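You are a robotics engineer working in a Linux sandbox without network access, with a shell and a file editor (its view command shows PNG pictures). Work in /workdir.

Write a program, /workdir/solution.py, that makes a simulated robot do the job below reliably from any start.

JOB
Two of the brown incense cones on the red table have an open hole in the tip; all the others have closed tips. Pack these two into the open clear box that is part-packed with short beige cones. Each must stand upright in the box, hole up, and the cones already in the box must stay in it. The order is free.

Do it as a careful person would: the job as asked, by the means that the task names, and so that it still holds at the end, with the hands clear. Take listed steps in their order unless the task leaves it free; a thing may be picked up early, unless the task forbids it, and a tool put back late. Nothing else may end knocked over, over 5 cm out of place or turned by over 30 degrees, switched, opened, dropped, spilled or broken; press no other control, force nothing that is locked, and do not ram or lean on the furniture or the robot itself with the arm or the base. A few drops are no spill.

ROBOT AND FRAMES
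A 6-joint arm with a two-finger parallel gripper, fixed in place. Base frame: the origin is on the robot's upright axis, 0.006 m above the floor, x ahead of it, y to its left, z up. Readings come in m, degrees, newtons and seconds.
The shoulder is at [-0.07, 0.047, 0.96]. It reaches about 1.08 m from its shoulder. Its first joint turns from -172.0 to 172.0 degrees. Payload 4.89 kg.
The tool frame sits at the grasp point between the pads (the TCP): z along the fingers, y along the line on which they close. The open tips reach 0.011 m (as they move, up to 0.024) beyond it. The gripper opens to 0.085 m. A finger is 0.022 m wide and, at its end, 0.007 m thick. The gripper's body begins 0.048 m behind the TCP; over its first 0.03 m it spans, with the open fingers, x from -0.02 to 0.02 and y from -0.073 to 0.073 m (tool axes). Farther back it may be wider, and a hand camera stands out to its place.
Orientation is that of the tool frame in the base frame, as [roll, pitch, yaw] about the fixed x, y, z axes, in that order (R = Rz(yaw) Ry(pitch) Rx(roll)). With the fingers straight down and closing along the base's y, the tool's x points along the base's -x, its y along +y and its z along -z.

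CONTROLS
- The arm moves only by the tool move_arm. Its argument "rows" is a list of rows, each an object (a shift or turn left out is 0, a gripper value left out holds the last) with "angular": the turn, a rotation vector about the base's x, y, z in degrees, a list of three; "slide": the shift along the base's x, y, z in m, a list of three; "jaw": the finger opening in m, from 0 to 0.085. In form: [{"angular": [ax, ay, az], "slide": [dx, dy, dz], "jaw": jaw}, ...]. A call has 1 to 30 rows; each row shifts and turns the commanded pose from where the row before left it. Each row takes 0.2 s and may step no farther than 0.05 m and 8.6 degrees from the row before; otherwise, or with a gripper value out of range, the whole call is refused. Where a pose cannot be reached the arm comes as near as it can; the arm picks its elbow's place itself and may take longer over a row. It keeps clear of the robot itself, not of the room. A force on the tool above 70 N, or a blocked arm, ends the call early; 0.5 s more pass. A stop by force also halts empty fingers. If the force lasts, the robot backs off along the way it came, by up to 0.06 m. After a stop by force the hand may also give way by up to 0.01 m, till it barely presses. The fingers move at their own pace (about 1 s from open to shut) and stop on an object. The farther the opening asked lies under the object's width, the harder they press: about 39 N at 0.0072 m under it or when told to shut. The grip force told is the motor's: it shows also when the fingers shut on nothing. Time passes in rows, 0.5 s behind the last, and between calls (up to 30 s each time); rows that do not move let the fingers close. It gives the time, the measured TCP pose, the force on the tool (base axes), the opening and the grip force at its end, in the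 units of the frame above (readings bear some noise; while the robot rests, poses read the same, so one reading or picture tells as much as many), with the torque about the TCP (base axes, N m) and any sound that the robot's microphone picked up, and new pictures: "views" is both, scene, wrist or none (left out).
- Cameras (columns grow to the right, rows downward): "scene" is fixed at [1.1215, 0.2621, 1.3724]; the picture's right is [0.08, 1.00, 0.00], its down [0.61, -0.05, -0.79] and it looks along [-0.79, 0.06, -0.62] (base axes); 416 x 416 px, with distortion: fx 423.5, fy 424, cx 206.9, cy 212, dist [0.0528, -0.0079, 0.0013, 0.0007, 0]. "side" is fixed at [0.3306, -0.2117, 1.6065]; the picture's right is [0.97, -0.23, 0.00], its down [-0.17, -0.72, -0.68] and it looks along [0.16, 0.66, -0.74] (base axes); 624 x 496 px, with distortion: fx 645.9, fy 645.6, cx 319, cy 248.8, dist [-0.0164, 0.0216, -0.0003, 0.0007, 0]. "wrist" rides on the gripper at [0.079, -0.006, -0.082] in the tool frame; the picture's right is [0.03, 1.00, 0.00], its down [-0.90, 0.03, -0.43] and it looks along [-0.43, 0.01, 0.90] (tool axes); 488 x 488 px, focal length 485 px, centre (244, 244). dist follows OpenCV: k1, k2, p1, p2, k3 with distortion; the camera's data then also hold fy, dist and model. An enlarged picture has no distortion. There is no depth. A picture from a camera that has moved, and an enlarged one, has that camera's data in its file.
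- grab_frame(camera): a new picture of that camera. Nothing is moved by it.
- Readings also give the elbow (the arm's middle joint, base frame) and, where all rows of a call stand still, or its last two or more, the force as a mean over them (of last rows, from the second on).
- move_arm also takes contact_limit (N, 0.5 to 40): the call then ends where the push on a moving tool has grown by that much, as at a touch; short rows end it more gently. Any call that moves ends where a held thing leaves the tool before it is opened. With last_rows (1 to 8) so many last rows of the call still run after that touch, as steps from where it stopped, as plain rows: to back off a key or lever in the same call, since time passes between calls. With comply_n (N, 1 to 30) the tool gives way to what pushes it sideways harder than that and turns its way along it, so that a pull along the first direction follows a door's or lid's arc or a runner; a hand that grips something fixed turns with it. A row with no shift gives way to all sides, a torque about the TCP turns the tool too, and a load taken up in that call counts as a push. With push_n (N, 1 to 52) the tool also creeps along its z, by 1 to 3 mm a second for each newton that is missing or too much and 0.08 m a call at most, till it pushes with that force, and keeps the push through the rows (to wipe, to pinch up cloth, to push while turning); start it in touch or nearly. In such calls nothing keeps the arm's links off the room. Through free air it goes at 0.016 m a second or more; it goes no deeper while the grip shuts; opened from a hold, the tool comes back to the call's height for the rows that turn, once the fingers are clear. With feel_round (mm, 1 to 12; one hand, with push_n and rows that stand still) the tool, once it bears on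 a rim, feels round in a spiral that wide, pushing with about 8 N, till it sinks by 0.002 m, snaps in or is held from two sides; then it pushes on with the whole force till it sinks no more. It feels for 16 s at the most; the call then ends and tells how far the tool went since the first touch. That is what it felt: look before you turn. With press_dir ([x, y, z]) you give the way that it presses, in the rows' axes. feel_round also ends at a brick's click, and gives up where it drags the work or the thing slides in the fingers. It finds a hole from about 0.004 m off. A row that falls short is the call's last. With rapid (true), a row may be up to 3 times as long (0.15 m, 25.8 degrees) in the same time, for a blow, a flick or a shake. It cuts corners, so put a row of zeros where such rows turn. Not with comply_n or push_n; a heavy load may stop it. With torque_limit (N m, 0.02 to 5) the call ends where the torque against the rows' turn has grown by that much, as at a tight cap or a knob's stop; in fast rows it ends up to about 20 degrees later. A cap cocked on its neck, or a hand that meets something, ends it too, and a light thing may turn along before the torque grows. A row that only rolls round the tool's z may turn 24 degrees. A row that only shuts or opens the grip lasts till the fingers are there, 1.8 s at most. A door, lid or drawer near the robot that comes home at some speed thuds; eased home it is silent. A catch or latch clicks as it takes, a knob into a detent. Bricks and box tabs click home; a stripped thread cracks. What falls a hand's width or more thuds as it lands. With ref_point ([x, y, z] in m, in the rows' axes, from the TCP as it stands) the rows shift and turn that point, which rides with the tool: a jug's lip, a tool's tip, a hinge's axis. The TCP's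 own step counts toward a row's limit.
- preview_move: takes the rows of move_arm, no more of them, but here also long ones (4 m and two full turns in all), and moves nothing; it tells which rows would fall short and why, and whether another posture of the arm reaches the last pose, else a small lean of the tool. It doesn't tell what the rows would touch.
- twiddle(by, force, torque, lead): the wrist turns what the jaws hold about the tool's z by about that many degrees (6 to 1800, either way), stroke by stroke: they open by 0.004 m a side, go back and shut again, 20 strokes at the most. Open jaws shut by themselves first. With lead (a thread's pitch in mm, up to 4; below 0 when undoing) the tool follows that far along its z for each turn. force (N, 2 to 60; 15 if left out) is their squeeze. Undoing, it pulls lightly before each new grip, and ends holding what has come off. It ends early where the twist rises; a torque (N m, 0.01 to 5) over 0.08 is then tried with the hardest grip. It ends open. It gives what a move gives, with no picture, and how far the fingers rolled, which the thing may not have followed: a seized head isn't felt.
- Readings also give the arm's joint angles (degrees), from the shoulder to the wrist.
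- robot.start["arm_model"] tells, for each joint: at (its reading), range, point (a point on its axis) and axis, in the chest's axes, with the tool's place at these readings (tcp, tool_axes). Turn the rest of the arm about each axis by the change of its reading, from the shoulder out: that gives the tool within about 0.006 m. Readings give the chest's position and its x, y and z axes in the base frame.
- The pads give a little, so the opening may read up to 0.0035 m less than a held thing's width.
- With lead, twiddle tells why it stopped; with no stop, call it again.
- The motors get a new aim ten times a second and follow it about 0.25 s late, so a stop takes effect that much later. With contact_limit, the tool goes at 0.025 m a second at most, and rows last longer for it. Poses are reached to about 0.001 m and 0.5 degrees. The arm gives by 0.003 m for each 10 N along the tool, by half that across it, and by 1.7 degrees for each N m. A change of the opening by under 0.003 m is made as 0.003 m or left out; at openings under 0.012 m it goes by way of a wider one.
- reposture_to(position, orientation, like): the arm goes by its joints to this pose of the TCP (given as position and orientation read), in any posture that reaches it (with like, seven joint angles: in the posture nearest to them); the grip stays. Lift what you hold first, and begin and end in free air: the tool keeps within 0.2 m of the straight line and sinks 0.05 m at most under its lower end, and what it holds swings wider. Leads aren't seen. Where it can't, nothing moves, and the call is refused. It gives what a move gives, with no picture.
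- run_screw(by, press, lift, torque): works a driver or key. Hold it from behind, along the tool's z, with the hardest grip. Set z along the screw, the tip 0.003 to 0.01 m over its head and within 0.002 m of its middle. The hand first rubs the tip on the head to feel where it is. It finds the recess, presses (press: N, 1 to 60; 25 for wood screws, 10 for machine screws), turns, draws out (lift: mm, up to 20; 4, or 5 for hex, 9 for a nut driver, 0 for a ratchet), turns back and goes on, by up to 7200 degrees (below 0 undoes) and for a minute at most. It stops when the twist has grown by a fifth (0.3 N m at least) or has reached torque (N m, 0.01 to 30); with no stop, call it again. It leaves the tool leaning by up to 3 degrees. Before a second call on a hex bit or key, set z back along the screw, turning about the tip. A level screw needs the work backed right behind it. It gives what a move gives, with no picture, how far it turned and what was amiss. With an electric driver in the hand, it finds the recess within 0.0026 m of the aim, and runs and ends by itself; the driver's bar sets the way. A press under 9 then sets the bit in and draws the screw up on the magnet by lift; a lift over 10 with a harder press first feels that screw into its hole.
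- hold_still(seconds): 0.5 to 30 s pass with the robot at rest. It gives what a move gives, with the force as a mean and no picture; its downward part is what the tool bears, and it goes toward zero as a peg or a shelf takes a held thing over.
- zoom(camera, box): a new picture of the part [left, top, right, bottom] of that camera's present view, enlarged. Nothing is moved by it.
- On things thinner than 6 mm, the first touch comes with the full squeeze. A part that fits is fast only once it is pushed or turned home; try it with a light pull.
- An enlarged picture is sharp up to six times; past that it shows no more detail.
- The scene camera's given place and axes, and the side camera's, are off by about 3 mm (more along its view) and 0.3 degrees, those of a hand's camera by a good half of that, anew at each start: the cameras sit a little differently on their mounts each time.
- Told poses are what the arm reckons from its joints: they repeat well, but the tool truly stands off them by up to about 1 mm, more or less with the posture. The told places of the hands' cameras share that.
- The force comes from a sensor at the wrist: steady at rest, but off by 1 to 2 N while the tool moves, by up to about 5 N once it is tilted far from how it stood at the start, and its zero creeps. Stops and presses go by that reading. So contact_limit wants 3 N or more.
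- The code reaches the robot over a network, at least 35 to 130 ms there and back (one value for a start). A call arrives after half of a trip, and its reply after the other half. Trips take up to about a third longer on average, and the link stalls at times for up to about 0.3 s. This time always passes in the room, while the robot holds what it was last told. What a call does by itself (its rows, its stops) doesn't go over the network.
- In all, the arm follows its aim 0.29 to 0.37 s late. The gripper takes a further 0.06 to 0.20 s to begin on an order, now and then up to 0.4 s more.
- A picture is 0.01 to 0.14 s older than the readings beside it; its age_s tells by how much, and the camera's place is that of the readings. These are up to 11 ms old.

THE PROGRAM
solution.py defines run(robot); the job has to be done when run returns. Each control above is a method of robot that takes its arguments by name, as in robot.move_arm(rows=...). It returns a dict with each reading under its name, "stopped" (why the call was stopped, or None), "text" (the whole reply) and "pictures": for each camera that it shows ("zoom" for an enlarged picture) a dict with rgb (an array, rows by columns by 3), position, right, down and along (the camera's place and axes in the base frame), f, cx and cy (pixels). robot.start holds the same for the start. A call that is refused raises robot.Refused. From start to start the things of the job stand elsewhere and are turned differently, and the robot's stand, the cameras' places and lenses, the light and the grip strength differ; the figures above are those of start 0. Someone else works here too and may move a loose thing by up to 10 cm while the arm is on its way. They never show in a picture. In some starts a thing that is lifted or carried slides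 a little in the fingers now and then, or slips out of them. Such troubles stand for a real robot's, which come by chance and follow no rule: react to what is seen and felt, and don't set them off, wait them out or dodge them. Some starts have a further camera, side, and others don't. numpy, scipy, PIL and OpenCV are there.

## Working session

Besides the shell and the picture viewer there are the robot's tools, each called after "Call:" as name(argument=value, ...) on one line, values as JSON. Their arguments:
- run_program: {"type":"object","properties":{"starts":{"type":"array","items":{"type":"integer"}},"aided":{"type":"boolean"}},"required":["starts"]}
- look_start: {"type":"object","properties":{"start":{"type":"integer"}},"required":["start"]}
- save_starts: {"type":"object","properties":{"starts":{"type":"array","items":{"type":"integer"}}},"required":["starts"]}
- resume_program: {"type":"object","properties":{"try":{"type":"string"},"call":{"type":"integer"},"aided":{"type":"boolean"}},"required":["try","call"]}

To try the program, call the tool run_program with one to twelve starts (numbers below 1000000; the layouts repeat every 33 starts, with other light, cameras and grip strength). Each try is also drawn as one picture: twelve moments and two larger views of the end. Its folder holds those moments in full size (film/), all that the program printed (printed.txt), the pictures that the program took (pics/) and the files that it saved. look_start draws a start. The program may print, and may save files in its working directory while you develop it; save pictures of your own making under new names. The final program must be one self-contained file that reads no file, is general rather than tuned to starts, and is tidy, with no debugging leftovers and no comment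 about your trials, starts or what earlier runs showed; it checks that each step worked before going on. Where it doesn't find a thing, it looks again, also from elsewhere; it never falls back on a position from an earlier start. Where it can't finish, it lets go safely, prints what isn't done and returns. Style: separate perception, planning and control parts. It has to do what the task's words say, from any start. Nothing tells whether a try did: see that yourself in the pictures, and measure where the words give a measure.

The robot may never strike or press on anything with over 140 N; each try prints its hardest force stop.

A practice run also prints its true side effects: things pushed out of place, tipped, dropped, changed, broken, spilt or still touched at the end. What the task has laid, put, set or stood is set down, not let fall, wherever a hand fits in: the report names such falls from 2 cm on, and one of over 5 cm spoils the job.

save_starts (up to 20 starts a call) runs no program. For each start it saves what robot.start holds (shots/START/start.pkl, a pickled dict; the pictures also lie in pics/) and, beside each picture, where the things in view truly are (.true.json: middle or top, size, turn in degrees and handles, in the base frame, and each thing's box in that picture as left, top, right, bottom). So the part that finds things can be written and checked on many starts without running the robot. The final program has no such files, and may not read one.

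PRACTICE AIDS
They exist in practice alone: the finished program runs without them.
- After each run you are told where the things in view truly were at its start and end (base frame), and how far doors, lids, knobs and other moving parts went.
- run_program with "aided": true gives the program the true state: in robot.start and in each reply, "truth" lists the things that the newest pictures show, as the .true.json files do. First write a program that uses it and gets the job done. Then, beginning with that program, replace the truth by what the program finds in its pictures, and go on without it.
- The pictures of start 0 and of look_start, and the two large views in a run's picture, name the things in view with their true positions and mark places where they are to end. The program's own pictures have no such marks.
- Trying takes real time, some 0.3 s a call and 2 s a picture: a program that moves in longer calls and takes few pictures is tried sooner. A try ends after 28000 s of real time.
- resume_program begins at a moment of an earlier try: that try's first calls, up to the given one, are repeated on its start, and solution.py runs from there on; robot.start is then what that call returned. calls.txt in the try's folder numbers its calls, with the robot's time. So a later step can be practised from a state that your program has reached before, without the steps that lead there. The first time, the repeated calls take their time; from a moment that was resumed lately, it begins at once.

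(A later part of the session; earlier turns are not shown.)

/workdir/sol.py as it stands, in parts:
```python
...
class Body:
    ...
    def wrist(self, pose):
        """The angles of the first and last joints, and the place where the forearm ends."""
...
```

Call:
run_program(starts=[100,101,102,103,104,105,106,107,108,109,110,111])

```text
start 100: the program ran to its end; ended at 149 s after 55 calls; force stops 0; side effects: none; picture: runs/034_start100/film.png
truly, at the start (base frame, m): dark hollow-tipped incense cone middle [0.619, 0.682, 0.782], turned 87.0 degrees; open box top [0.656, 0.197, 0.764], turned -40.0 degrees; dark hollow-tipped incense cone middle [0.268, 0.7, 0.785], turned 83.0 degrees; short incense cone middle [0.61, 0.208, 0.778], turned -40.0 degrees; short incense cone middle [0.642, 0.227, 0.785], turned -39.0 degrees; short incense cone middle [0.624, 0.226, 0.778], turned -40.0 degrees; mottled tan incense cone middle [0.548, 0.369, 0.783], turned -52.0 degrees; short incense cone middle [0.625, 0.193, 0.78], turned -40.0 degrees; mottled tan incense cone middle [0.587, 0.35, 0.78], turned -52.0 degrees; short incense cone middle [0.639, 0.242, 0.781], turned -39.0 degrees; mottled tan incense cone middle [0.573, 0.37, 0.78], turned -52.0 degrees; mottled tan incense cone middle [0.516, 0.394, 0.778], turned -52.0 degrees; short incense cone middle [0.64, 0.211, 0.777], turned -39.0 degrees; mottled tan incense cone middle [0.538, 0.39, 0.778], turned -52.0 degrees; mottled tan incense cone middle [0.561, 0.389, 0.783], turned -52.0 degrees; short incense cone middle [0.657, 0.214, 0.778], turned -40.0 degrees
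truly, at the end (base frame, m): dark hollow-tipped incense cone middle [0.666, 0.156, 0.784], turned 61.0 degrees; open box top [0.656, 0.197, 0.764], turned -40.0 degrees; dark hollow-tipped incense cone middle [0.643, 0.18, 0.787], turned -108.0 degrees; short incense cone middle [0.642, 0.227, 0.784], turned -38.0 degrees; short incense cone middle [0.625, 0.193, 0.78], turned -40.0 degrees; short incense cone middle [0.674, 0.2, 0.78], turned -40.0 degrees; part-packed cone box middle [0.656, 0.197, 0.784], turned -40.0 degrees; short incense cone middle [0.657, 0.214, 0.778], turned -40.0 degrees; short incense cone middle [0.689, 0.187, 0.78], turned -40.0 degrees; short incense cone middle [0.674, 0.183, 0.781], turned -40.0 degrees; short incense cone middle [0.658, 0.198, 0.779], turned -39.0 degrees; short incense cone middle [0.61, 0.208, 0.778], turned -40.0 degrees; short incense cone middle [0.64, 0.211, 0.777], turned -39.0 degrees; short incense cone middle [0.69, 0.17, 0.78], turned -40.0 degrees; short incense cone middle [0.624, 0.226, 0.778], turned -40.0 degrees; short incense cone middle [0.657, 0.229, 0.78], turned -40.0 degrees
Both hollow cones stand in the box, hole up.

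start 101: the program ran to its end; ended at 195 s after 74 calls; force stops 0; side effects: none; picture: runs/034_start101/film.png
truly, at the start (base frame, m): dark hollow-tipped incense cone middle [0.595, 0.695, 0.78], turned 39.0 degrees; open box top [0.67, 0.182, 0.762], turned -51.0 degrees; dark hollow-tipped incense cone middle [0.377, 0.489, 0.783], turned 118.0 degrees; short incense cone middle [0.638, 0.184, 0.778], turned -51.0 degrees; short incense cone middle [0.628, 0.202, 0.776], turned -51.0 degrees; short incense cone middle [0.662, 0.214, 0.783], turned -50.0 degrees; short incense cone middle [0.644, 0.216, 0.776], turned -51.0 degrees; part-packed cone box middle [0.67, 0.182, 0.782], turned -51.0 degrees; short incense cone middle [0.657, 0.198, 0.776], turned -50.0 degrees; short incense cone middle [0.674, 0.198, 0.776], turned -51.0 degrees; short incense cone middle [0.671, 0.182, 0.777], turned -51.0 degrees; short incense cone middle [0.688, 0.181, 0.778], turned -51.0 degrees; short incense cone middle [0.685, 0.165, 0.779], turned -51.0 degrees; short incense cone middle [0.663, 0.23, 0.779], turned -50.0 degrees; short incense cone middle [0.701, 0.166, 0.778], turned -51.0 degrees; short incense cone middle [0.677, 0.213, 0.778], turned -51.0 degrees
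truly, at the end (base frame, m): dark hollow-tipped incense cone middle [0.671, 0.142, 0.782], turned 20.0 degrees; open box top [0.67, 0.182, 0.762], turned -51.0 degrees; dark hollow-tipped incense cone middle [0.649, 0.164, 0.785], turned 109.0 degrees; short incense cone middle [0.662, 0.214, 0.782], turned -50.0 degrees; short incense cone middle [0.674, 0.198, 0.776], turned -51.0 degrees; short incense cone middle [0.688, 0.181, 0.778], turned -51.0 degrees; short incense cone middle [0.663, 0.229, 0.779], turned -50.0 degrees; short incense cone middle [0.677, 0.213, 0.778], turned -51.0 degrees; short incense cone middle [0.644, 0.216, 0.776], turned -51.0 degrees; part-packed cone box middle [0.67, 0.182, 0.782], turned -51.0 degrees; short incense cone middle [0.691, 0.197, 0.776], turned -51.0 degrees; short incense cone middle [0.657, 0.198, 0.776], turned -50.0 degrees; short incense cone middle [0.701, 0.166, 0.778], turned -51.0 degrees; short incense cone middle [0.671, 0.182, 0.777], turned -50.0 degrees; short incense cone middle [0.704, 0.181, 0.775], turned -51.0 degrees; short incense cone middle [0.638, 0.184, 0.778], turned -51.0 degrees
Both hollow cones stand in the box, hole up.

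start 102: the program ran to its end; ended at 398 s after 146 calls; force stops 0; side effects: none; picture: runs/034_start102/film.png
truly, at the start (base frame, m): dark hollow-tipped incense cone middle [0.554, 0.728, 0.79], turned 105.0 degrees; open box top [0.69, 0.278, 0.772], turned -48.0 degrees; dark hollow-tipped incense cone middle [0.3, 0.686, 0.793], turned 51.0 degrees; pale slim incense cone middle [0.36, 0.591, 0.788], turned -34.0 degrees; pale slim incense cone middle [0.389, 0.546, 0.788], turned 3.0 degrees; pale slim incense cone middle [0.367, 0.62, 0.791], turned -44.0 degrees
truly, at the end (base frame, m): dark hollow-tipped incense cone middle [0.692, 0.239, 0.792], turned 46.0 degrees; open box top [0.69, 0.278, 0.772], turned -48.0 degrees; dark hollow-tipped incense cone middle [0.675, 0.263, 0.795], turned -25.0 degrees; short incense cone middle [0.68, 0.31, 0.792], turned -46.0 degrees; short incense cone middle [0.658, 0.279, 0.788], turned -48.0 degrees; short incense cone middle [0.709, 0.279, 0.789], turned -48.0 degrees; part-packed cone box middle [0.69, 0.278, 0.792], turned -48.0 degrees; short incense cone middle [0.694, 0.295, 0.786], turned -48.0 degrees; short incense cone middle [0.647, 0.296, 0.786], turned -48.0 degrees; short incense cone middle [0.722, 0.264, 0.788], turned -48.0 degrees; short incense cone middle [0.692, 0.279, 0.787], turned -47.0 degrees; short incense cone middle [0.676, 0.293, 0.786], turned -46.0 degrees; short incense cone middle [0.706, 0.262, 0.789], turned -48.0 degrees; short incense cone middle [0.663, 0.311, 0.787], turned -48.0 degrees; short incense cone middle [0.72, 0.246, 0.789], turned -48.0 degrees; short incense cone middle [0.696, 0.31, 0.788], turned -48.0 degrees
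Setback: the cone has slipped out of the fingers.
Setback: the cone has slipped out of the fingers.
Setback: the cone has slipped out of the fingers.
Setback: the cone has slipped out of the fingers.
Both hollow cones stand in the box, hole up.

start 103: the program ran to its end; ended at 179 s after 63 calls; force stops 0; side effects: none; picture: runs/034_start103/film.png
truly, at the start (base frame, m): dark hollow-tipped incense cone middle [0.303, 0.705, 0.781], turned -96.0 degrees; open box top [0.663, 0.306, 0.763], turned -47.0 degrees; dark hollow-tipped incense cone middle [0.441, 0.563, 0.784], turned 26.0 degrees; short incense cone middle [0.62, 0.323, 0.777], turned -47.0 degrees; short incense cone middle [0.631, 0.306, 0.779], turned -47.0 degrees; short incense cone middle [0.635, 0.339, 0.777], turned -47.0 degrees; short incense cone middle [0.653, 0.338, 0.784], turned -47.0 degrees; short incense cone middle [0.649, 0.322, 0.776], turned -46.0 degrees; part-packed cone box middle [0.663, 0.306, 0.783], turned -47.0 degrees; short incense cone middle [0.664, 0.307, 0.778], turned -47.0 degrees; short incense cone middle [0.666, 0.323, 0.777], turned -47.0 degrees; short incense cone middle [0.681, 0.307, 0.779], turned -47.0 degrees; short incense cone middle [0.679, 0.29, 0.78], turned -48.0 degrees; short incense cone middle [0.653, 0.353, 0.78], turned -47.0 degrees; short incense cone middle [0.695, 0.292, 0.779], turned -47.0 degrees; short incense cone middle [0.668, 0.338, 0.779], turned -47.0 degrees
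truly, at the end (base frame, m): dark hollow-tipped incense cone middle [0.671, 0.27, 0.783], turned 50.0 degrees; open box top [0.663, 0.306, 0.763], turned -47.0 degrees; dark hollow-tipped incense cone middle [0.646, 0.286, 0.786], turned 0.0 degrees; short incense cone middle [0.652, 0.338, 0.783], turned -50.0 degrees; short incense cone middle [0.666, 0.323, 0.777], turned -48.0 degrees; short incense cone middle [0.681, 0.308, 0.779], turned -47.0 degrees; short incense cone middle [0.668, 0.338, 0.779], turned -48.0 degrees; short incense cone middle [0.653, 0.353, 0.78], turned -47.0 degrees; short incense cone middle [0.696, 0.294, 0.779], turned -51.0 degrees; short incense cone middle [0.683, 0.324, 0.777], turned -47.0 degrees; part-packed cone box middle [0.663, 0.306, 0.783], turned -47.0 degrees; short incense cone middle [0.635, 0.339, 0.777], turned -47.0 degrees; short incense cone middle [0.648, 0.322, 0.776], turned -43.0 degrees; short incense cone middle [0.664, 0.308, 0.778], turned -44.0 degrees; short incense cone middle [0.698, 0.309, 0.776], turned -46.0 degrees; short incense cone middle [0.68, 0.292, 0.78], turned -45.0 degrees
Setback: the cone is not where it was.
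Both hollow cones stand in the box, hole up.

start 104: the program ran to its end; ended at 173 s after 64 calls; force stops 0; side effects: none; picture: runs/034_start104/film.png
truly, at the start (base frame, m): dark hollow-tipped incense cone middle [0.547, 0.756, 0.777], turned -60.0 degrees; open box top [0.684, 0.277, 0.759], turned -52.0 degrees; dark hollow-tipped incense cone middle [0.328, 0.552, 0.78], turned -37.0 degrees; pale slim incense cone middle [0.35, 0.603, 0.775], turned 14.0 degrees; pale slim incense cone middle [0.33, 0.653, 0.775], turned -58.0 degrees; pale slim incense cone middle [0.352, 0.644, 0.778], turned -43.0 degrees; pale slim incense cone middle [0.37, 0.67, 0.775], turned -43.0 degrees; pale slim incense cone middle [0.398, 0.615, 0.776], turned -43.0 degrees; pale slim incense cone middle [0.392, 0.636, 0.775], turned -43.0 degrees; pale slim incense cone middle [0.419, 0.54, 0.776], turned -83.0 degrees; pale slim incense cone middle [0.392, 0.662, 0.775], turned -43.0 degrees; pale slim incense cone middle [0.387, 0.684, 0.775], turned -43.0 degrees; pale slim incense cone middle [0.412, 0.635, 0.775], turned -43.0 degrees; pale slim incense cone middle [0.419, 0.615, 0.776], turned -43.0 degrees; clear box lid middle [0.351, 0.777, 0.81], turned -42.0 degrees; clear box lid middle [0.352, 0.777, 0.806], turned -42.0 degrees
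truly, at the end (base frame, m): dark hollow-tipped incense cone middle [0.685, 0.235, 0.779], turned 101.0 degrees; open box top [0.683, 0.276, 0.759], turned -52.0 degrees; dark hollow-tipped incense cone middle [0.662, 0.259, 0.782], turned -67.0 degrees; short incense cone middle [0.676, 0.309, 0.78], turned -51.0 degrees; short incense cone middle [0.688, 0.293, 0.774], turned -52.0 degrees; short incense cone middle [0.677, 0.324, 0.776], turned -51.0 degrees; short incense cone middle [0.691, 0.308, 0.776], turned -52.0 degrees; short incense cone middle [0.701, 0.276, 0.776], turned -52.0 degrees; short incense cone middle [0.658, 0.311, 0.774], turned -52.0 degrees; short incense cone middle [0.704, 0.292, 0.774], turned -52.0 degrees; part-packed cone box middle [0.683, 0.276, 0.78], turned -52.0 degrees; short incense cone middle [0.67, 0.293, 0.773], turned -51.0 degrees; short incense cone middle [0.714, 0.26, 0.776], turned -52.0 degrees; short incense cone middle [0.685, 0.277, 0.775], turned -51.0 degrees; short incense cone middle [0.717, 0.275, 0.773], turned -52.0 degrees; short incense cone middle [0.652, 0.279, 0.776], turned -52.0 degrees
Setback: the cone is not where it was.
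Both hollow cones stand in the box, hole up.

start 105: the program ran to its end; ended at 237 s after 83 calls; force stops 0; side effects: none; picture: runs/034_start105/film.png
truly, at the start (base frame, m): dark hollow-tipped incense cone middle [0.231, 0.543, 0.789], turned 170.0 degrees; open box top [0.652, 0.271, 0.771], turned -42.0 degrees; dark hollow-tipped incense cone middle [0.462, 0.729, 0.792], turned 149.0 degrees; mottled tan incense cone middle [0.472, 0.425, 0.785], turned -39.0 degrees; mottled tan incense cone middle [0.46, 0.443, 0.785], turned -39.0 degrees; mottled tan incense cone middle [0.463, 0.466, 0.791], turned -39.0 degrees; pale slim incense cone middle [0.362, 0.521, 0.788], turned -28.0 degrees; mottled tan incense cone middle [0.494, 0.425, 0.786], turned -39.0 degrees; mottled tan incense cone middle [0.508, 0.407, 0.791], turned -39.0 degrees; mottled tan incense cone middle [0.446, 0.481, 0.785], turned -39.0 degrees; mottled tan incense cone middle [0.481, 0.452, 0.785], turned -39.0 degrees; mottled tan incense cone middle [0.517, 0.429, 0.791], turned -39.0 degrees; mottled tan incense cone middle [0.503, 0.446, 0.785], turned -39.0 degrees; mottled tan incense cone middle [0.484, 0.474, 0.786], turned -39.0 degrees; mottled tan incense cone middle [0.468, 0.489, 0.785], turned -39.0 degrees; mottled tan incense cone middle [0.451, 0.503, 0.785], turned -39.0 degrees
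truly, at the end (base frame, m): dark hollow-tipped incense cone middle [0.657, 0.234, 0.791], turned -29.0 degrees; open box top [0.652, 0.271, 0.771], turned -42.0 degrees; dark hollow-tipped incense cone middle [0.634, 0.25, 0.794], turned 168.0 degrees; short incense cone middle [0.639, 0.301, 0.792], turned -41.0 degrees; short incense cone middle [0.638, 0.317, 0.788], turned -41.0 degrees; short incense cone middle [0.654, 0.288, 0.786], turned -42.0 degrees; short incense cone middle [0.655, 0.303, 0.787], turned -42.0 degrees; short incense cone middle [0.67, 0.273, 0.788], turned -42.0 degrees; short incense cone middle [0.621, 0.301, 0.786], turned -42.0 degrees; short incense cone middle [0.671, 0.289, 0.786], turned -42.0 degrees; short incense cone middle [0.637, 0.285, 0.785], turned -41.0 degrees; part-packed cone box middle [0.652, 0.271, 0.792], turned -42.0 degrees; short incense cone middle [0.685, 0.26, 0.788], turned -42.0 degrees; short incense cone middle [0.654, 0.271, 0.787], turned -42.0 degrees; short incense cone middle [0.686, 0.275, 0.785], turned -42.0 degrees; short incense cone middle [0.607, 0.284, 0.786], turned -42.0 degrees
Setback: the cone is not where it was.
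Both hollow cones stand in the box, hole up.

start 106: the program ran to its end; ended at 164 s after 58 calls; force stops 0; side effects: none; picture: runs/034_start106/film.png
truly, at the start (base frame, m): dark hollow-tipped incense cone middle [0.279, 0.63, 0.77], turned 10.0 degrees; open box top [0.635, 0.361, 0.752], turned -43.0 degrees; dark hollow-tipped incense cone middle [0.475, 0.867, 0.773], turned -145.0 degrees; short incense cone middle [0.668, 0.332, 0.769], turned -43.0 degrees; short incense cone middle [0.604, 0.359, 0.769], turned -43.0 degrees; short incense cone middle [0.652, 0.346, 0.769], turned -43.0 degrees; short incense cone middle [0.668, 0.349, 0.769], turned -43.0 degrees; part-packed cone box middle [0.635, 0.361, 0.773], turned -43.0 degrees; short incense cone middle [0.653, 0.363, 0.769], turned -43.0 degrees; short incense cone middle [0.637, 0.362, 0.768], turned -42.0 degrees; short incense cone middle [0.591, 0.375, 0.767], turned -43.0 degrees; short incense cone middle [0.683, 0.348, 0.769], turned -43.0 degrees; short incense cone middle [0.637, 0.378, 0.767], turned -43.0 degrees; short incense cone middle [0.742, 0.292, 0.757], turned -71.0 degrees; short incense cone middle [0.623, 0.392, 0.773], turned -42.0 degrees; short incense cone middle [0.669, 0.365, 0.766], turned -43.0 degrees
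truly, at the end (base frame, m): dark hollow-tipped incense cone middle [0.643, 0.316, 0.772], turned -11.0 degrees; open box top [0.636, 0.358, 0.752], turned -42.0 degrees; dark hollow-tipped incense cone middle [0.623, 0.337, 0.775], turned -11.0 degrees; short incense cone middle [0.604, 0.355, 0.769], turned -42.0 degrees; short incense cone middle [0.591, 0.371, 0.767], turned -42.0 degrees; short incense cone middle [0.621, 0.388, 0.767], turned -40.0 degrees; short incense cone middle [0.637, 0.375, 0.767], turned -42.0 degrees; part-packed cone box middle [0.636, 0.358, 0.773], turned -42.0 degrees; short incense cone middle [0.605, 0.388, 0.767], turned -42.0 degrees; short incense cone middle [0.619, 0.371, 0.766], turned -37.0 degrees; short incense cone middle [0.653, 0.361, 0.769], turned -42.0 degrees; short incense cone middle [0.637, 0.359, 0.768], turned -40.0 degrees; short incense cone middle [0.621, 0.405, 0.769], turned -39.0 degrees; short incense cone middle [0.669, 0.348, 0.769], turned -42.0 degrees; short incense cone middle [0.653, 0.344, 0.769], turned -42.0 degrees; short incense cone middle [0.638, 0.391, 0.768], turned -42.0 degrees
Both hollow cones stand in the box, hole up.

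start 107: the program ran to its end; ended at 240 s after 96 calls; force stops 0; side effects: none; picture: runs/034_start107/film.png
truly, at the start (base frame, m): dark hollow-tipped incense cone middle [0.341, 0.545, 0.785], turned 177.0 degrees; open box top [0.623, 0.234, 0.767], turned -44.0 degrees; dark hollow-tipped incense cone middle [0.282, 0.649, 0.788], turned 7.0 degrees; pale slim incense cone middle [0.312, 0.602, 0.785], turned -59.0 degrees; pale slim incense cone middle [0.335, 0.636, 0.783], turned -71.0 degrees; pale slim incense cone middle [0.371, 0.582, 0.783], turned -50.0 degrees; pale slim incense cone middle [0.375, 0.605, 0.783], turned -50.0 degrees; clear box lid middle [0.37, 0.735, 0.817], turned -49.0 degrees; clear box lid middle [0.37, 0.736, 0.813], turned -49.0 degrees; clear box lid middle [0.37, 0.735, 0.809], turned -49.0 degrees; clear box lid middle [0.369, 0.735, 0.805], turned -48.0 degrees; pale slim incense cone middle [0.391, 0.59, 0.783], turned -50.0 degrees; clear box lid middle [0.37, 0.736, 0.802], turned -49.0 degrees; pale slim incense cone middle [0.394, 0.569, 0.783], turned -50.0 degrees; clear box lid middle [0.37, 0.736, 0.798], turned -49.0 degrees; pale slim incense cone middle [0.394, 0.616, 0.783], turned -50.0 degrees
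truly, at the end (base frame, m): dark hollow-tipped incense cone middle [0.628, 0.195, 0.787], turned -14.0 degrees; open box top [0.623, 0.234, 0.767], turned -44.0 degrees; dark hollow-tipped incense cone middle [0.607, 0.214, 0.79], turned -42.0 degrees; short incense cone middle [0.611, 0.265, 0.787], turned -42.0 degrees; short incense cone middle [0.625, 0.251, 0.781], turned -44.0 degrees; short incense cone middle [0.61, 0.28, 0.784], turned -43.0 degrees; short incense cone middle [0.626, 0.266, 0.783], turned -44.0 degrees; short incense cone middle [0.641, 0.236, 0.783], turned -44.0 degrees; short incense cone middle [0.593, 0.265, 0.781], turned -44.0 degrees; short incense cone middle [0.642, 0.252, 0.781], turned -44.0 degrees; part-packed cone box middle [0.623, 0.234, 0.787], turned -44.0 degrees; short incense cone middle [0.608, 0.249, 0.781], turned -42.0 degrees; short incense cone middle [0.656, 0.222, 0.783], turned -44.0 degrees; short incense cone middle [0.624, 0.235, 0.782], turned -43.0 degrees; short incense cone middle [0.657, 0.238, 0.78], turned -44.0 degrees; mottled tan incense cone middle [0.631, 0.369, 0.786], turned -50.0 degrees
Setback: the cone has slipped out of the fingers.
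Setback: the cone has slipped out of the fingers.
Setback: the cone has slipped out of the fingers.
Both hollow cones stand in the box, hole up.

start 108: the program ran to its end; ended at 139 s after 54 calls; force stops 0; side effects: none; picture: runs/034_start108/film.png
truly, at the start (base frame, m): dark hollow-tipped incense cone middle [0.292, 0.595, 0.78], turned 93.0 degrees; open box top [0.701, 0.341, 0.762], turned -35.0 degrees; dark hollow-tipped incense cone middle [0.393, 0.571, 0.783], turned 62.0 degrees; pale slim incense cone middle [0.352, 0.602, 0.778], turned -69.0 degrees; pale slim incense cone middle [0.355, 0.627, 0.778], turned -50.0 degrees; pale slim incense cone middle [0.391, 0.642, 0.779], turned -39.0 degrees; pale slim incense cone middle [0.421, 0.623, 0.779], turned -39.0 degrees; pale slim incense cone middle [0.322, 0.676, 0.781], turned -57.0 degrees; pale slim incense cone middle [0.412, 0.643, 0.779], turned -39.0 degrees; pale slim incense cone middle [0.446, 0.609, 0.78], turned -51.0 degrees; pale slim incense cone middle [0.365, 0.674, 0.778], turned -39.0 degrees; pale slim incense cone middle [0.404, 0.663, 0.778], turned -39.0 degrees; pale slim incense cone middle [0.437, 0.643, 0.782], turned -39.0 degrees; pale slim incense cone middle [0.425, 0.661, 0.778], turned -39.0 degrees; pale slim incense cone middle [0.466, 0.625, 0.783], turned -39.0 degrees; mottled tan incense cone middle [0.494, 0.543, 0.776], turned -39.0 degrees
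truly, at the end (base frame, m): dark hollow-tipped incense cone middle [0.712, 0.303, 0.782], turned 76.0 degrees; open box top [0.701, 0.341, 0.762], turned -35.0 degrees; dark hollow-tipped incense cone middle [0.688, 0.32, 0.785], turned -96.0 degrees; short incense cone middle [0.684, 0.37, 0.783], turned -34.0 degrees; short incense cone middle [0.67, 0.335, 0.779], turned -35.0 degrees; short incense cone middle [0.718, 0.346, 0.779], turned -35.0 degrees; part-packed cone box middle [0.701, 0.341, 0.783], turned -35.0 degrees; short incense cone middle [0.7, 0.358, 0.777], turned -35.0 degrees; short incense cone middle [0.735, 0.334, 0.779], turned -35.0 degrees; short incense cone middle [0.654, 0.349, 0.777], turned -35.0 degrees; short incense cone middle [0.702, 0.342, 0.778], turned -34.0 degrees; short incense cone middle [0.719, 0.329, 0.78], turned -35.0 degrees; short incense cone middle [0.684, 0.354, 0.776], turned -34.0 degrees; short incense cone middle [0.667, 0.367, 0.777], turned -35.0 degrees; short incense cone middle [0.737, 0.317, 0.779], turned -35.0 degrees; short incense cone middle [0.699, 0.374, 0.779], turned -35.0 degrees
Both hollow cones stand in the box, hole up.

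start 109: the program ran to its end; ended at 134 s after 51 calls; force stops 0; side effects: none; picture: runs/034_start109/film.png
truly, at the start (base frame, m): dark hollow-tipped incense cone middle [0.37, 0.583, 0.782], turned -33.0 degrees; open box top [0.644, 0.376, 0.764], turned -50.0 degrees; dark hollow-tipped incense cone middle [0.455, 0.85, 0.785], turned 149.0 degrees
truly, at the end (base frame, m): dark hollow-tipped incense cone middle [0.644, 0.338, 0.784], turned -43.0 degrees; open box top [0.644, 0.376, 0.764], turned -50.0 degrees; dark hollow-tipped incense cone middle [0.628, 0.36, 0.787], turned 102.0 degrees; short incense cone middle [0.635, 0.408, 0.785], turned -49.0 degrees; short incense cone middle [0.636, 0.424, 0.781], turned -50.0 degrees; short incense cone middle [0.648, 0.392, 0.778], turned -50.0 degrees; short incense cone middle [0.617, 0.41, 0.779], turned -50.0 degrees; short incense cone middle [0.651, 0.408, 0.78], turned -50.0 degrees; short incense cone middle [0.661, 0.376, 0.781], turned -50.0 degrees; short incense cone middle [0.63, 0.392, 0.778], turned -49.0 degrees; short incense cone middle [0.601, 0.395, 0.778], turned -50.0 degrees; part-packed cone box middle [0.644, 0.376, 0.784], turned -50.0 degrees; short incense cone middle [0.612, 0.378, 0.781], turned -50.0 degrees; short incense cone middle [0.664, 0.392, 0.778], turned -50.0 degrees; short incense cone middle [0.645, 0.376, 0.779], turned -50.0 degrees; short incense cone middle [0.675, 0.36, 0.781], turned -50.0 degrees
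Both hollow cones stand in the box, hole up.

start 110: the program ran to its end; ended at 180 s after 69 calls; force stops 0; side effects: none; picture: runs/034_start110/film.png
truly, at the start (base frame, m): dark hollow-tipped incense cone middle [0.542, 0.748, 0.776], turned 20.0 degrees; open box top [0.63, 0.309, 0.758], turned -54.0 degrees; dark hollow-tipped incense cone middle [0.428, 0.743, 0.779], turned -146.0 degrees; pale slim incense cone middle [0.33, 0.624, 0.774], turned -44.0 degrees; pale slim incense cone middle [0.31, 0.643, 0.777], turned -44.0 degrees; pale slim incense cone middle [0.355, 0.613, 0.775], turned -44.0 degrees; pale slim incense cone middle [0.384, 0.591, 0.775], turned -44.0 degrees; pale slim incense cone middle [0.349, 0.634, 0.774], turned -44.0 degrees; pale slim incense cone middle [0.332, 0.647, 0.774], turned -44.0 degrees; pale slim incense cone middle [0.376, 0.612, 0.775], turned -44.0 degrees; pale slim incense cone middle [0.37, 0.633, 0.774], turned -44.0 degrees; pale slim incense cone middle [0.406, 0.589, 0.776], turned -44.0 degrees; pale slim incense cone middle [0.328, 0.668, 0.774], turned -44.0 degrees; pale slim incense cone middle [0.401, 0.609, 0.777], turned -44.0 degrees; pale slim incense cone middle [0.349, 0.66, 0.774], turned -44.0 degrees; pale slim incense cone middle [0.391, 0.628, 0.774], turned -44.0 degrees
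truly, at the end (base frame, m): dark hollow-tipped incense cone middle [0.627, 0.268, 0.778], turned 7.0 degrees; open box top [0.63, 0.309, 0.758], turned -54.0 degrees; dark hollow-tipped incense cone middle [0.612, 0.292, 0.781], turned 24.0 degrees; short incense cone middle [0.599, 0.312, 0.775], turned -54.0 degrees; short incense cone middle [0.624, 0.341, 0.779], turned -52.0 degrees; part-packed cone box middle [0.63, 0.309, 0.779], turned -54.0 degrees; short incense cone middle [0.589, 0.331, 0.772], turned -54.0 degrees; short incense cone middle [0.648, 0.308, 0.775], turned -54.0 degrees; short incense cone middle [0.635, 0.325, 0.772], turned -54.0 degrees; short incense cone middle [0.618, 0.326, 0.772], turned -52.0 degrees; short incense cone middle [0.632, 0.309, 0.773], turned -53.0 degrees; short incense cone middle [0.661, 0.291, 0.775], turned -53.0 degrees; short incense cone middle [0.644, 0.291, 0.775], turned -54.0 degrees; short incense cone middle [0.606, 0.344, 0.773], turned -54.0 degrees; short incense cone middle [0.657, 0.274, 0.775], turned -54.0 degrees; short incense cone middle [0.639, 0.34, 0.774], turned -54.0 degrees
Both hollow cones stand in the box, hole up.

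start 111: the program ran to its end; ended at 173 s after 65 calls; force stops 0; side effects: none; picture: runs/034_start111/film.png
truly, at the start (base frame, m): dark hollow-tipped incense cone middle [0.283, 0.625, 0.785], turned -71.0 degrees; open box top [0.665, 0.221, 0.767], turned -35.0 degrees; dark hollow-tipped incense cone middle [0.425, 0.48, 0.788], turned 26.0 degrees; short incense cone middle [0.634, 0.215, 0.784], turned -35.0 degrees; short incense cone middle [0.619, 0.229, 0.781], turned -35.0 degrees; short incense cone middle [0.701, 0.197, 0.784], turned -35.0 degrees; part-packed cone box middle [0.665, 0.221, 0.787], turned -35.0 degrees; short incense cone middle [0.684, 0.209, 0.784], turned -36.0 degrees; short incense cone middle [0.666, 0.222, 0.782], turned -35.0 degrees; short incense cone middle [0.699, 0.214, 0.784], turned -35.0 degrees; short incense cone middle [0.682, 0.226, 0.784], turned -35.0 degrees; short incense cone middle [0.648, 0.233, 0.781], turned -34.0 degrees; short incense cone middle [0.648, 0.25, 0.788], turned -34.0 degrees; short incense cone middle [0.665, 0.238, 0.781], turned -35.0 degrees; short incense cone middle [0.631, 0.247, 0.782], turned -35.0 degrees; short incense cone middle [0.714, 0.215, 0.784], turned -35.0 degrees
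truly, at the end (base frame, m): dark hollow-tipped incense cone middle [0.677, 0.185, 0.787], turned -43.0 degrees; open box top [0.665, 0.221, 0.767], turned -35.0 degrees; dark hollow-tipped incense cone middle [0.653, 0.199, 0.79], turned 34.0 degrees; short incense cone middle [0.648, 0.25, 0.788], turned -34.0 degrees; short incense cone middle [0.665, 0.238, 0.781], turned -35.0 degrees; short incense cone middle [0.682, 0.226, 0.784], turned -35.0 degrees; short incense cone middle [0.664, 0.253, 0.783], turned -35.0 degrees; short incense cone middle [0.645, 0.265, 0.784], turned -35.0 degrees; short incense cone middle [0.681, 0.242, 0.781], turned -35.0 degrees; short incense cone middle [0.699, 0.214, 0.784], turned -35.0 degrees; part-packed cone box middle [0.665, 0.221, 0.787], turned -35.0 degrees; short incense cone middle [0.631, 0.247, 0.782], turned -35.0 degrees; short incense cone middle [0.648, 0.233, 0.781], turned -34.0 degrees; short incense cone middle [0.698, 0.23, 0.781], turned -35.0 degrees; short incense cone middle [0.666, 0.222, 0.782], turned -35.0 degrees; short incense cone middle [0.684, 0.209, 0.784], turned -36.0 degrees
Setback: the cone is not where it was.
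Both hollow cones stand in the box, hole up.
```

```bash
cd /workdir && ls runs/034_start100 runs/034_start100/pics | head -14; cat > endm.py <<'E'
import sys,glob,cv2,numpy as np
ims=[]
for d in sorted(glob.glob(f'runs/{sys.argv[1]}_*')):
    f=sorted(glob.glob(d+'/pics/*wrist.png'))[-1]; im=cv2.imread(f)[80:340,114:374].copy()
    cv2.putText(im,d.split('start')[-1],(3,14),0,.5,(255,255,255),1); ims.append(im)
ims+=[ims[0]*0]*(-len(ims)%6)
cv2.imwrite('my/ends.png',np.vstack([np.hstack(ims[i:i+6]) for i in range(0,len(ims),6)]))
E
python3 endm.py 034
```

```text
runs/034_start100:
calls.txt
film
film.png
pics
printed.txt
solution.py

runs/034_start100/pics:
000_scene.json
000_scene.png
000_side.json
000_side.png
000_wrist.json
```

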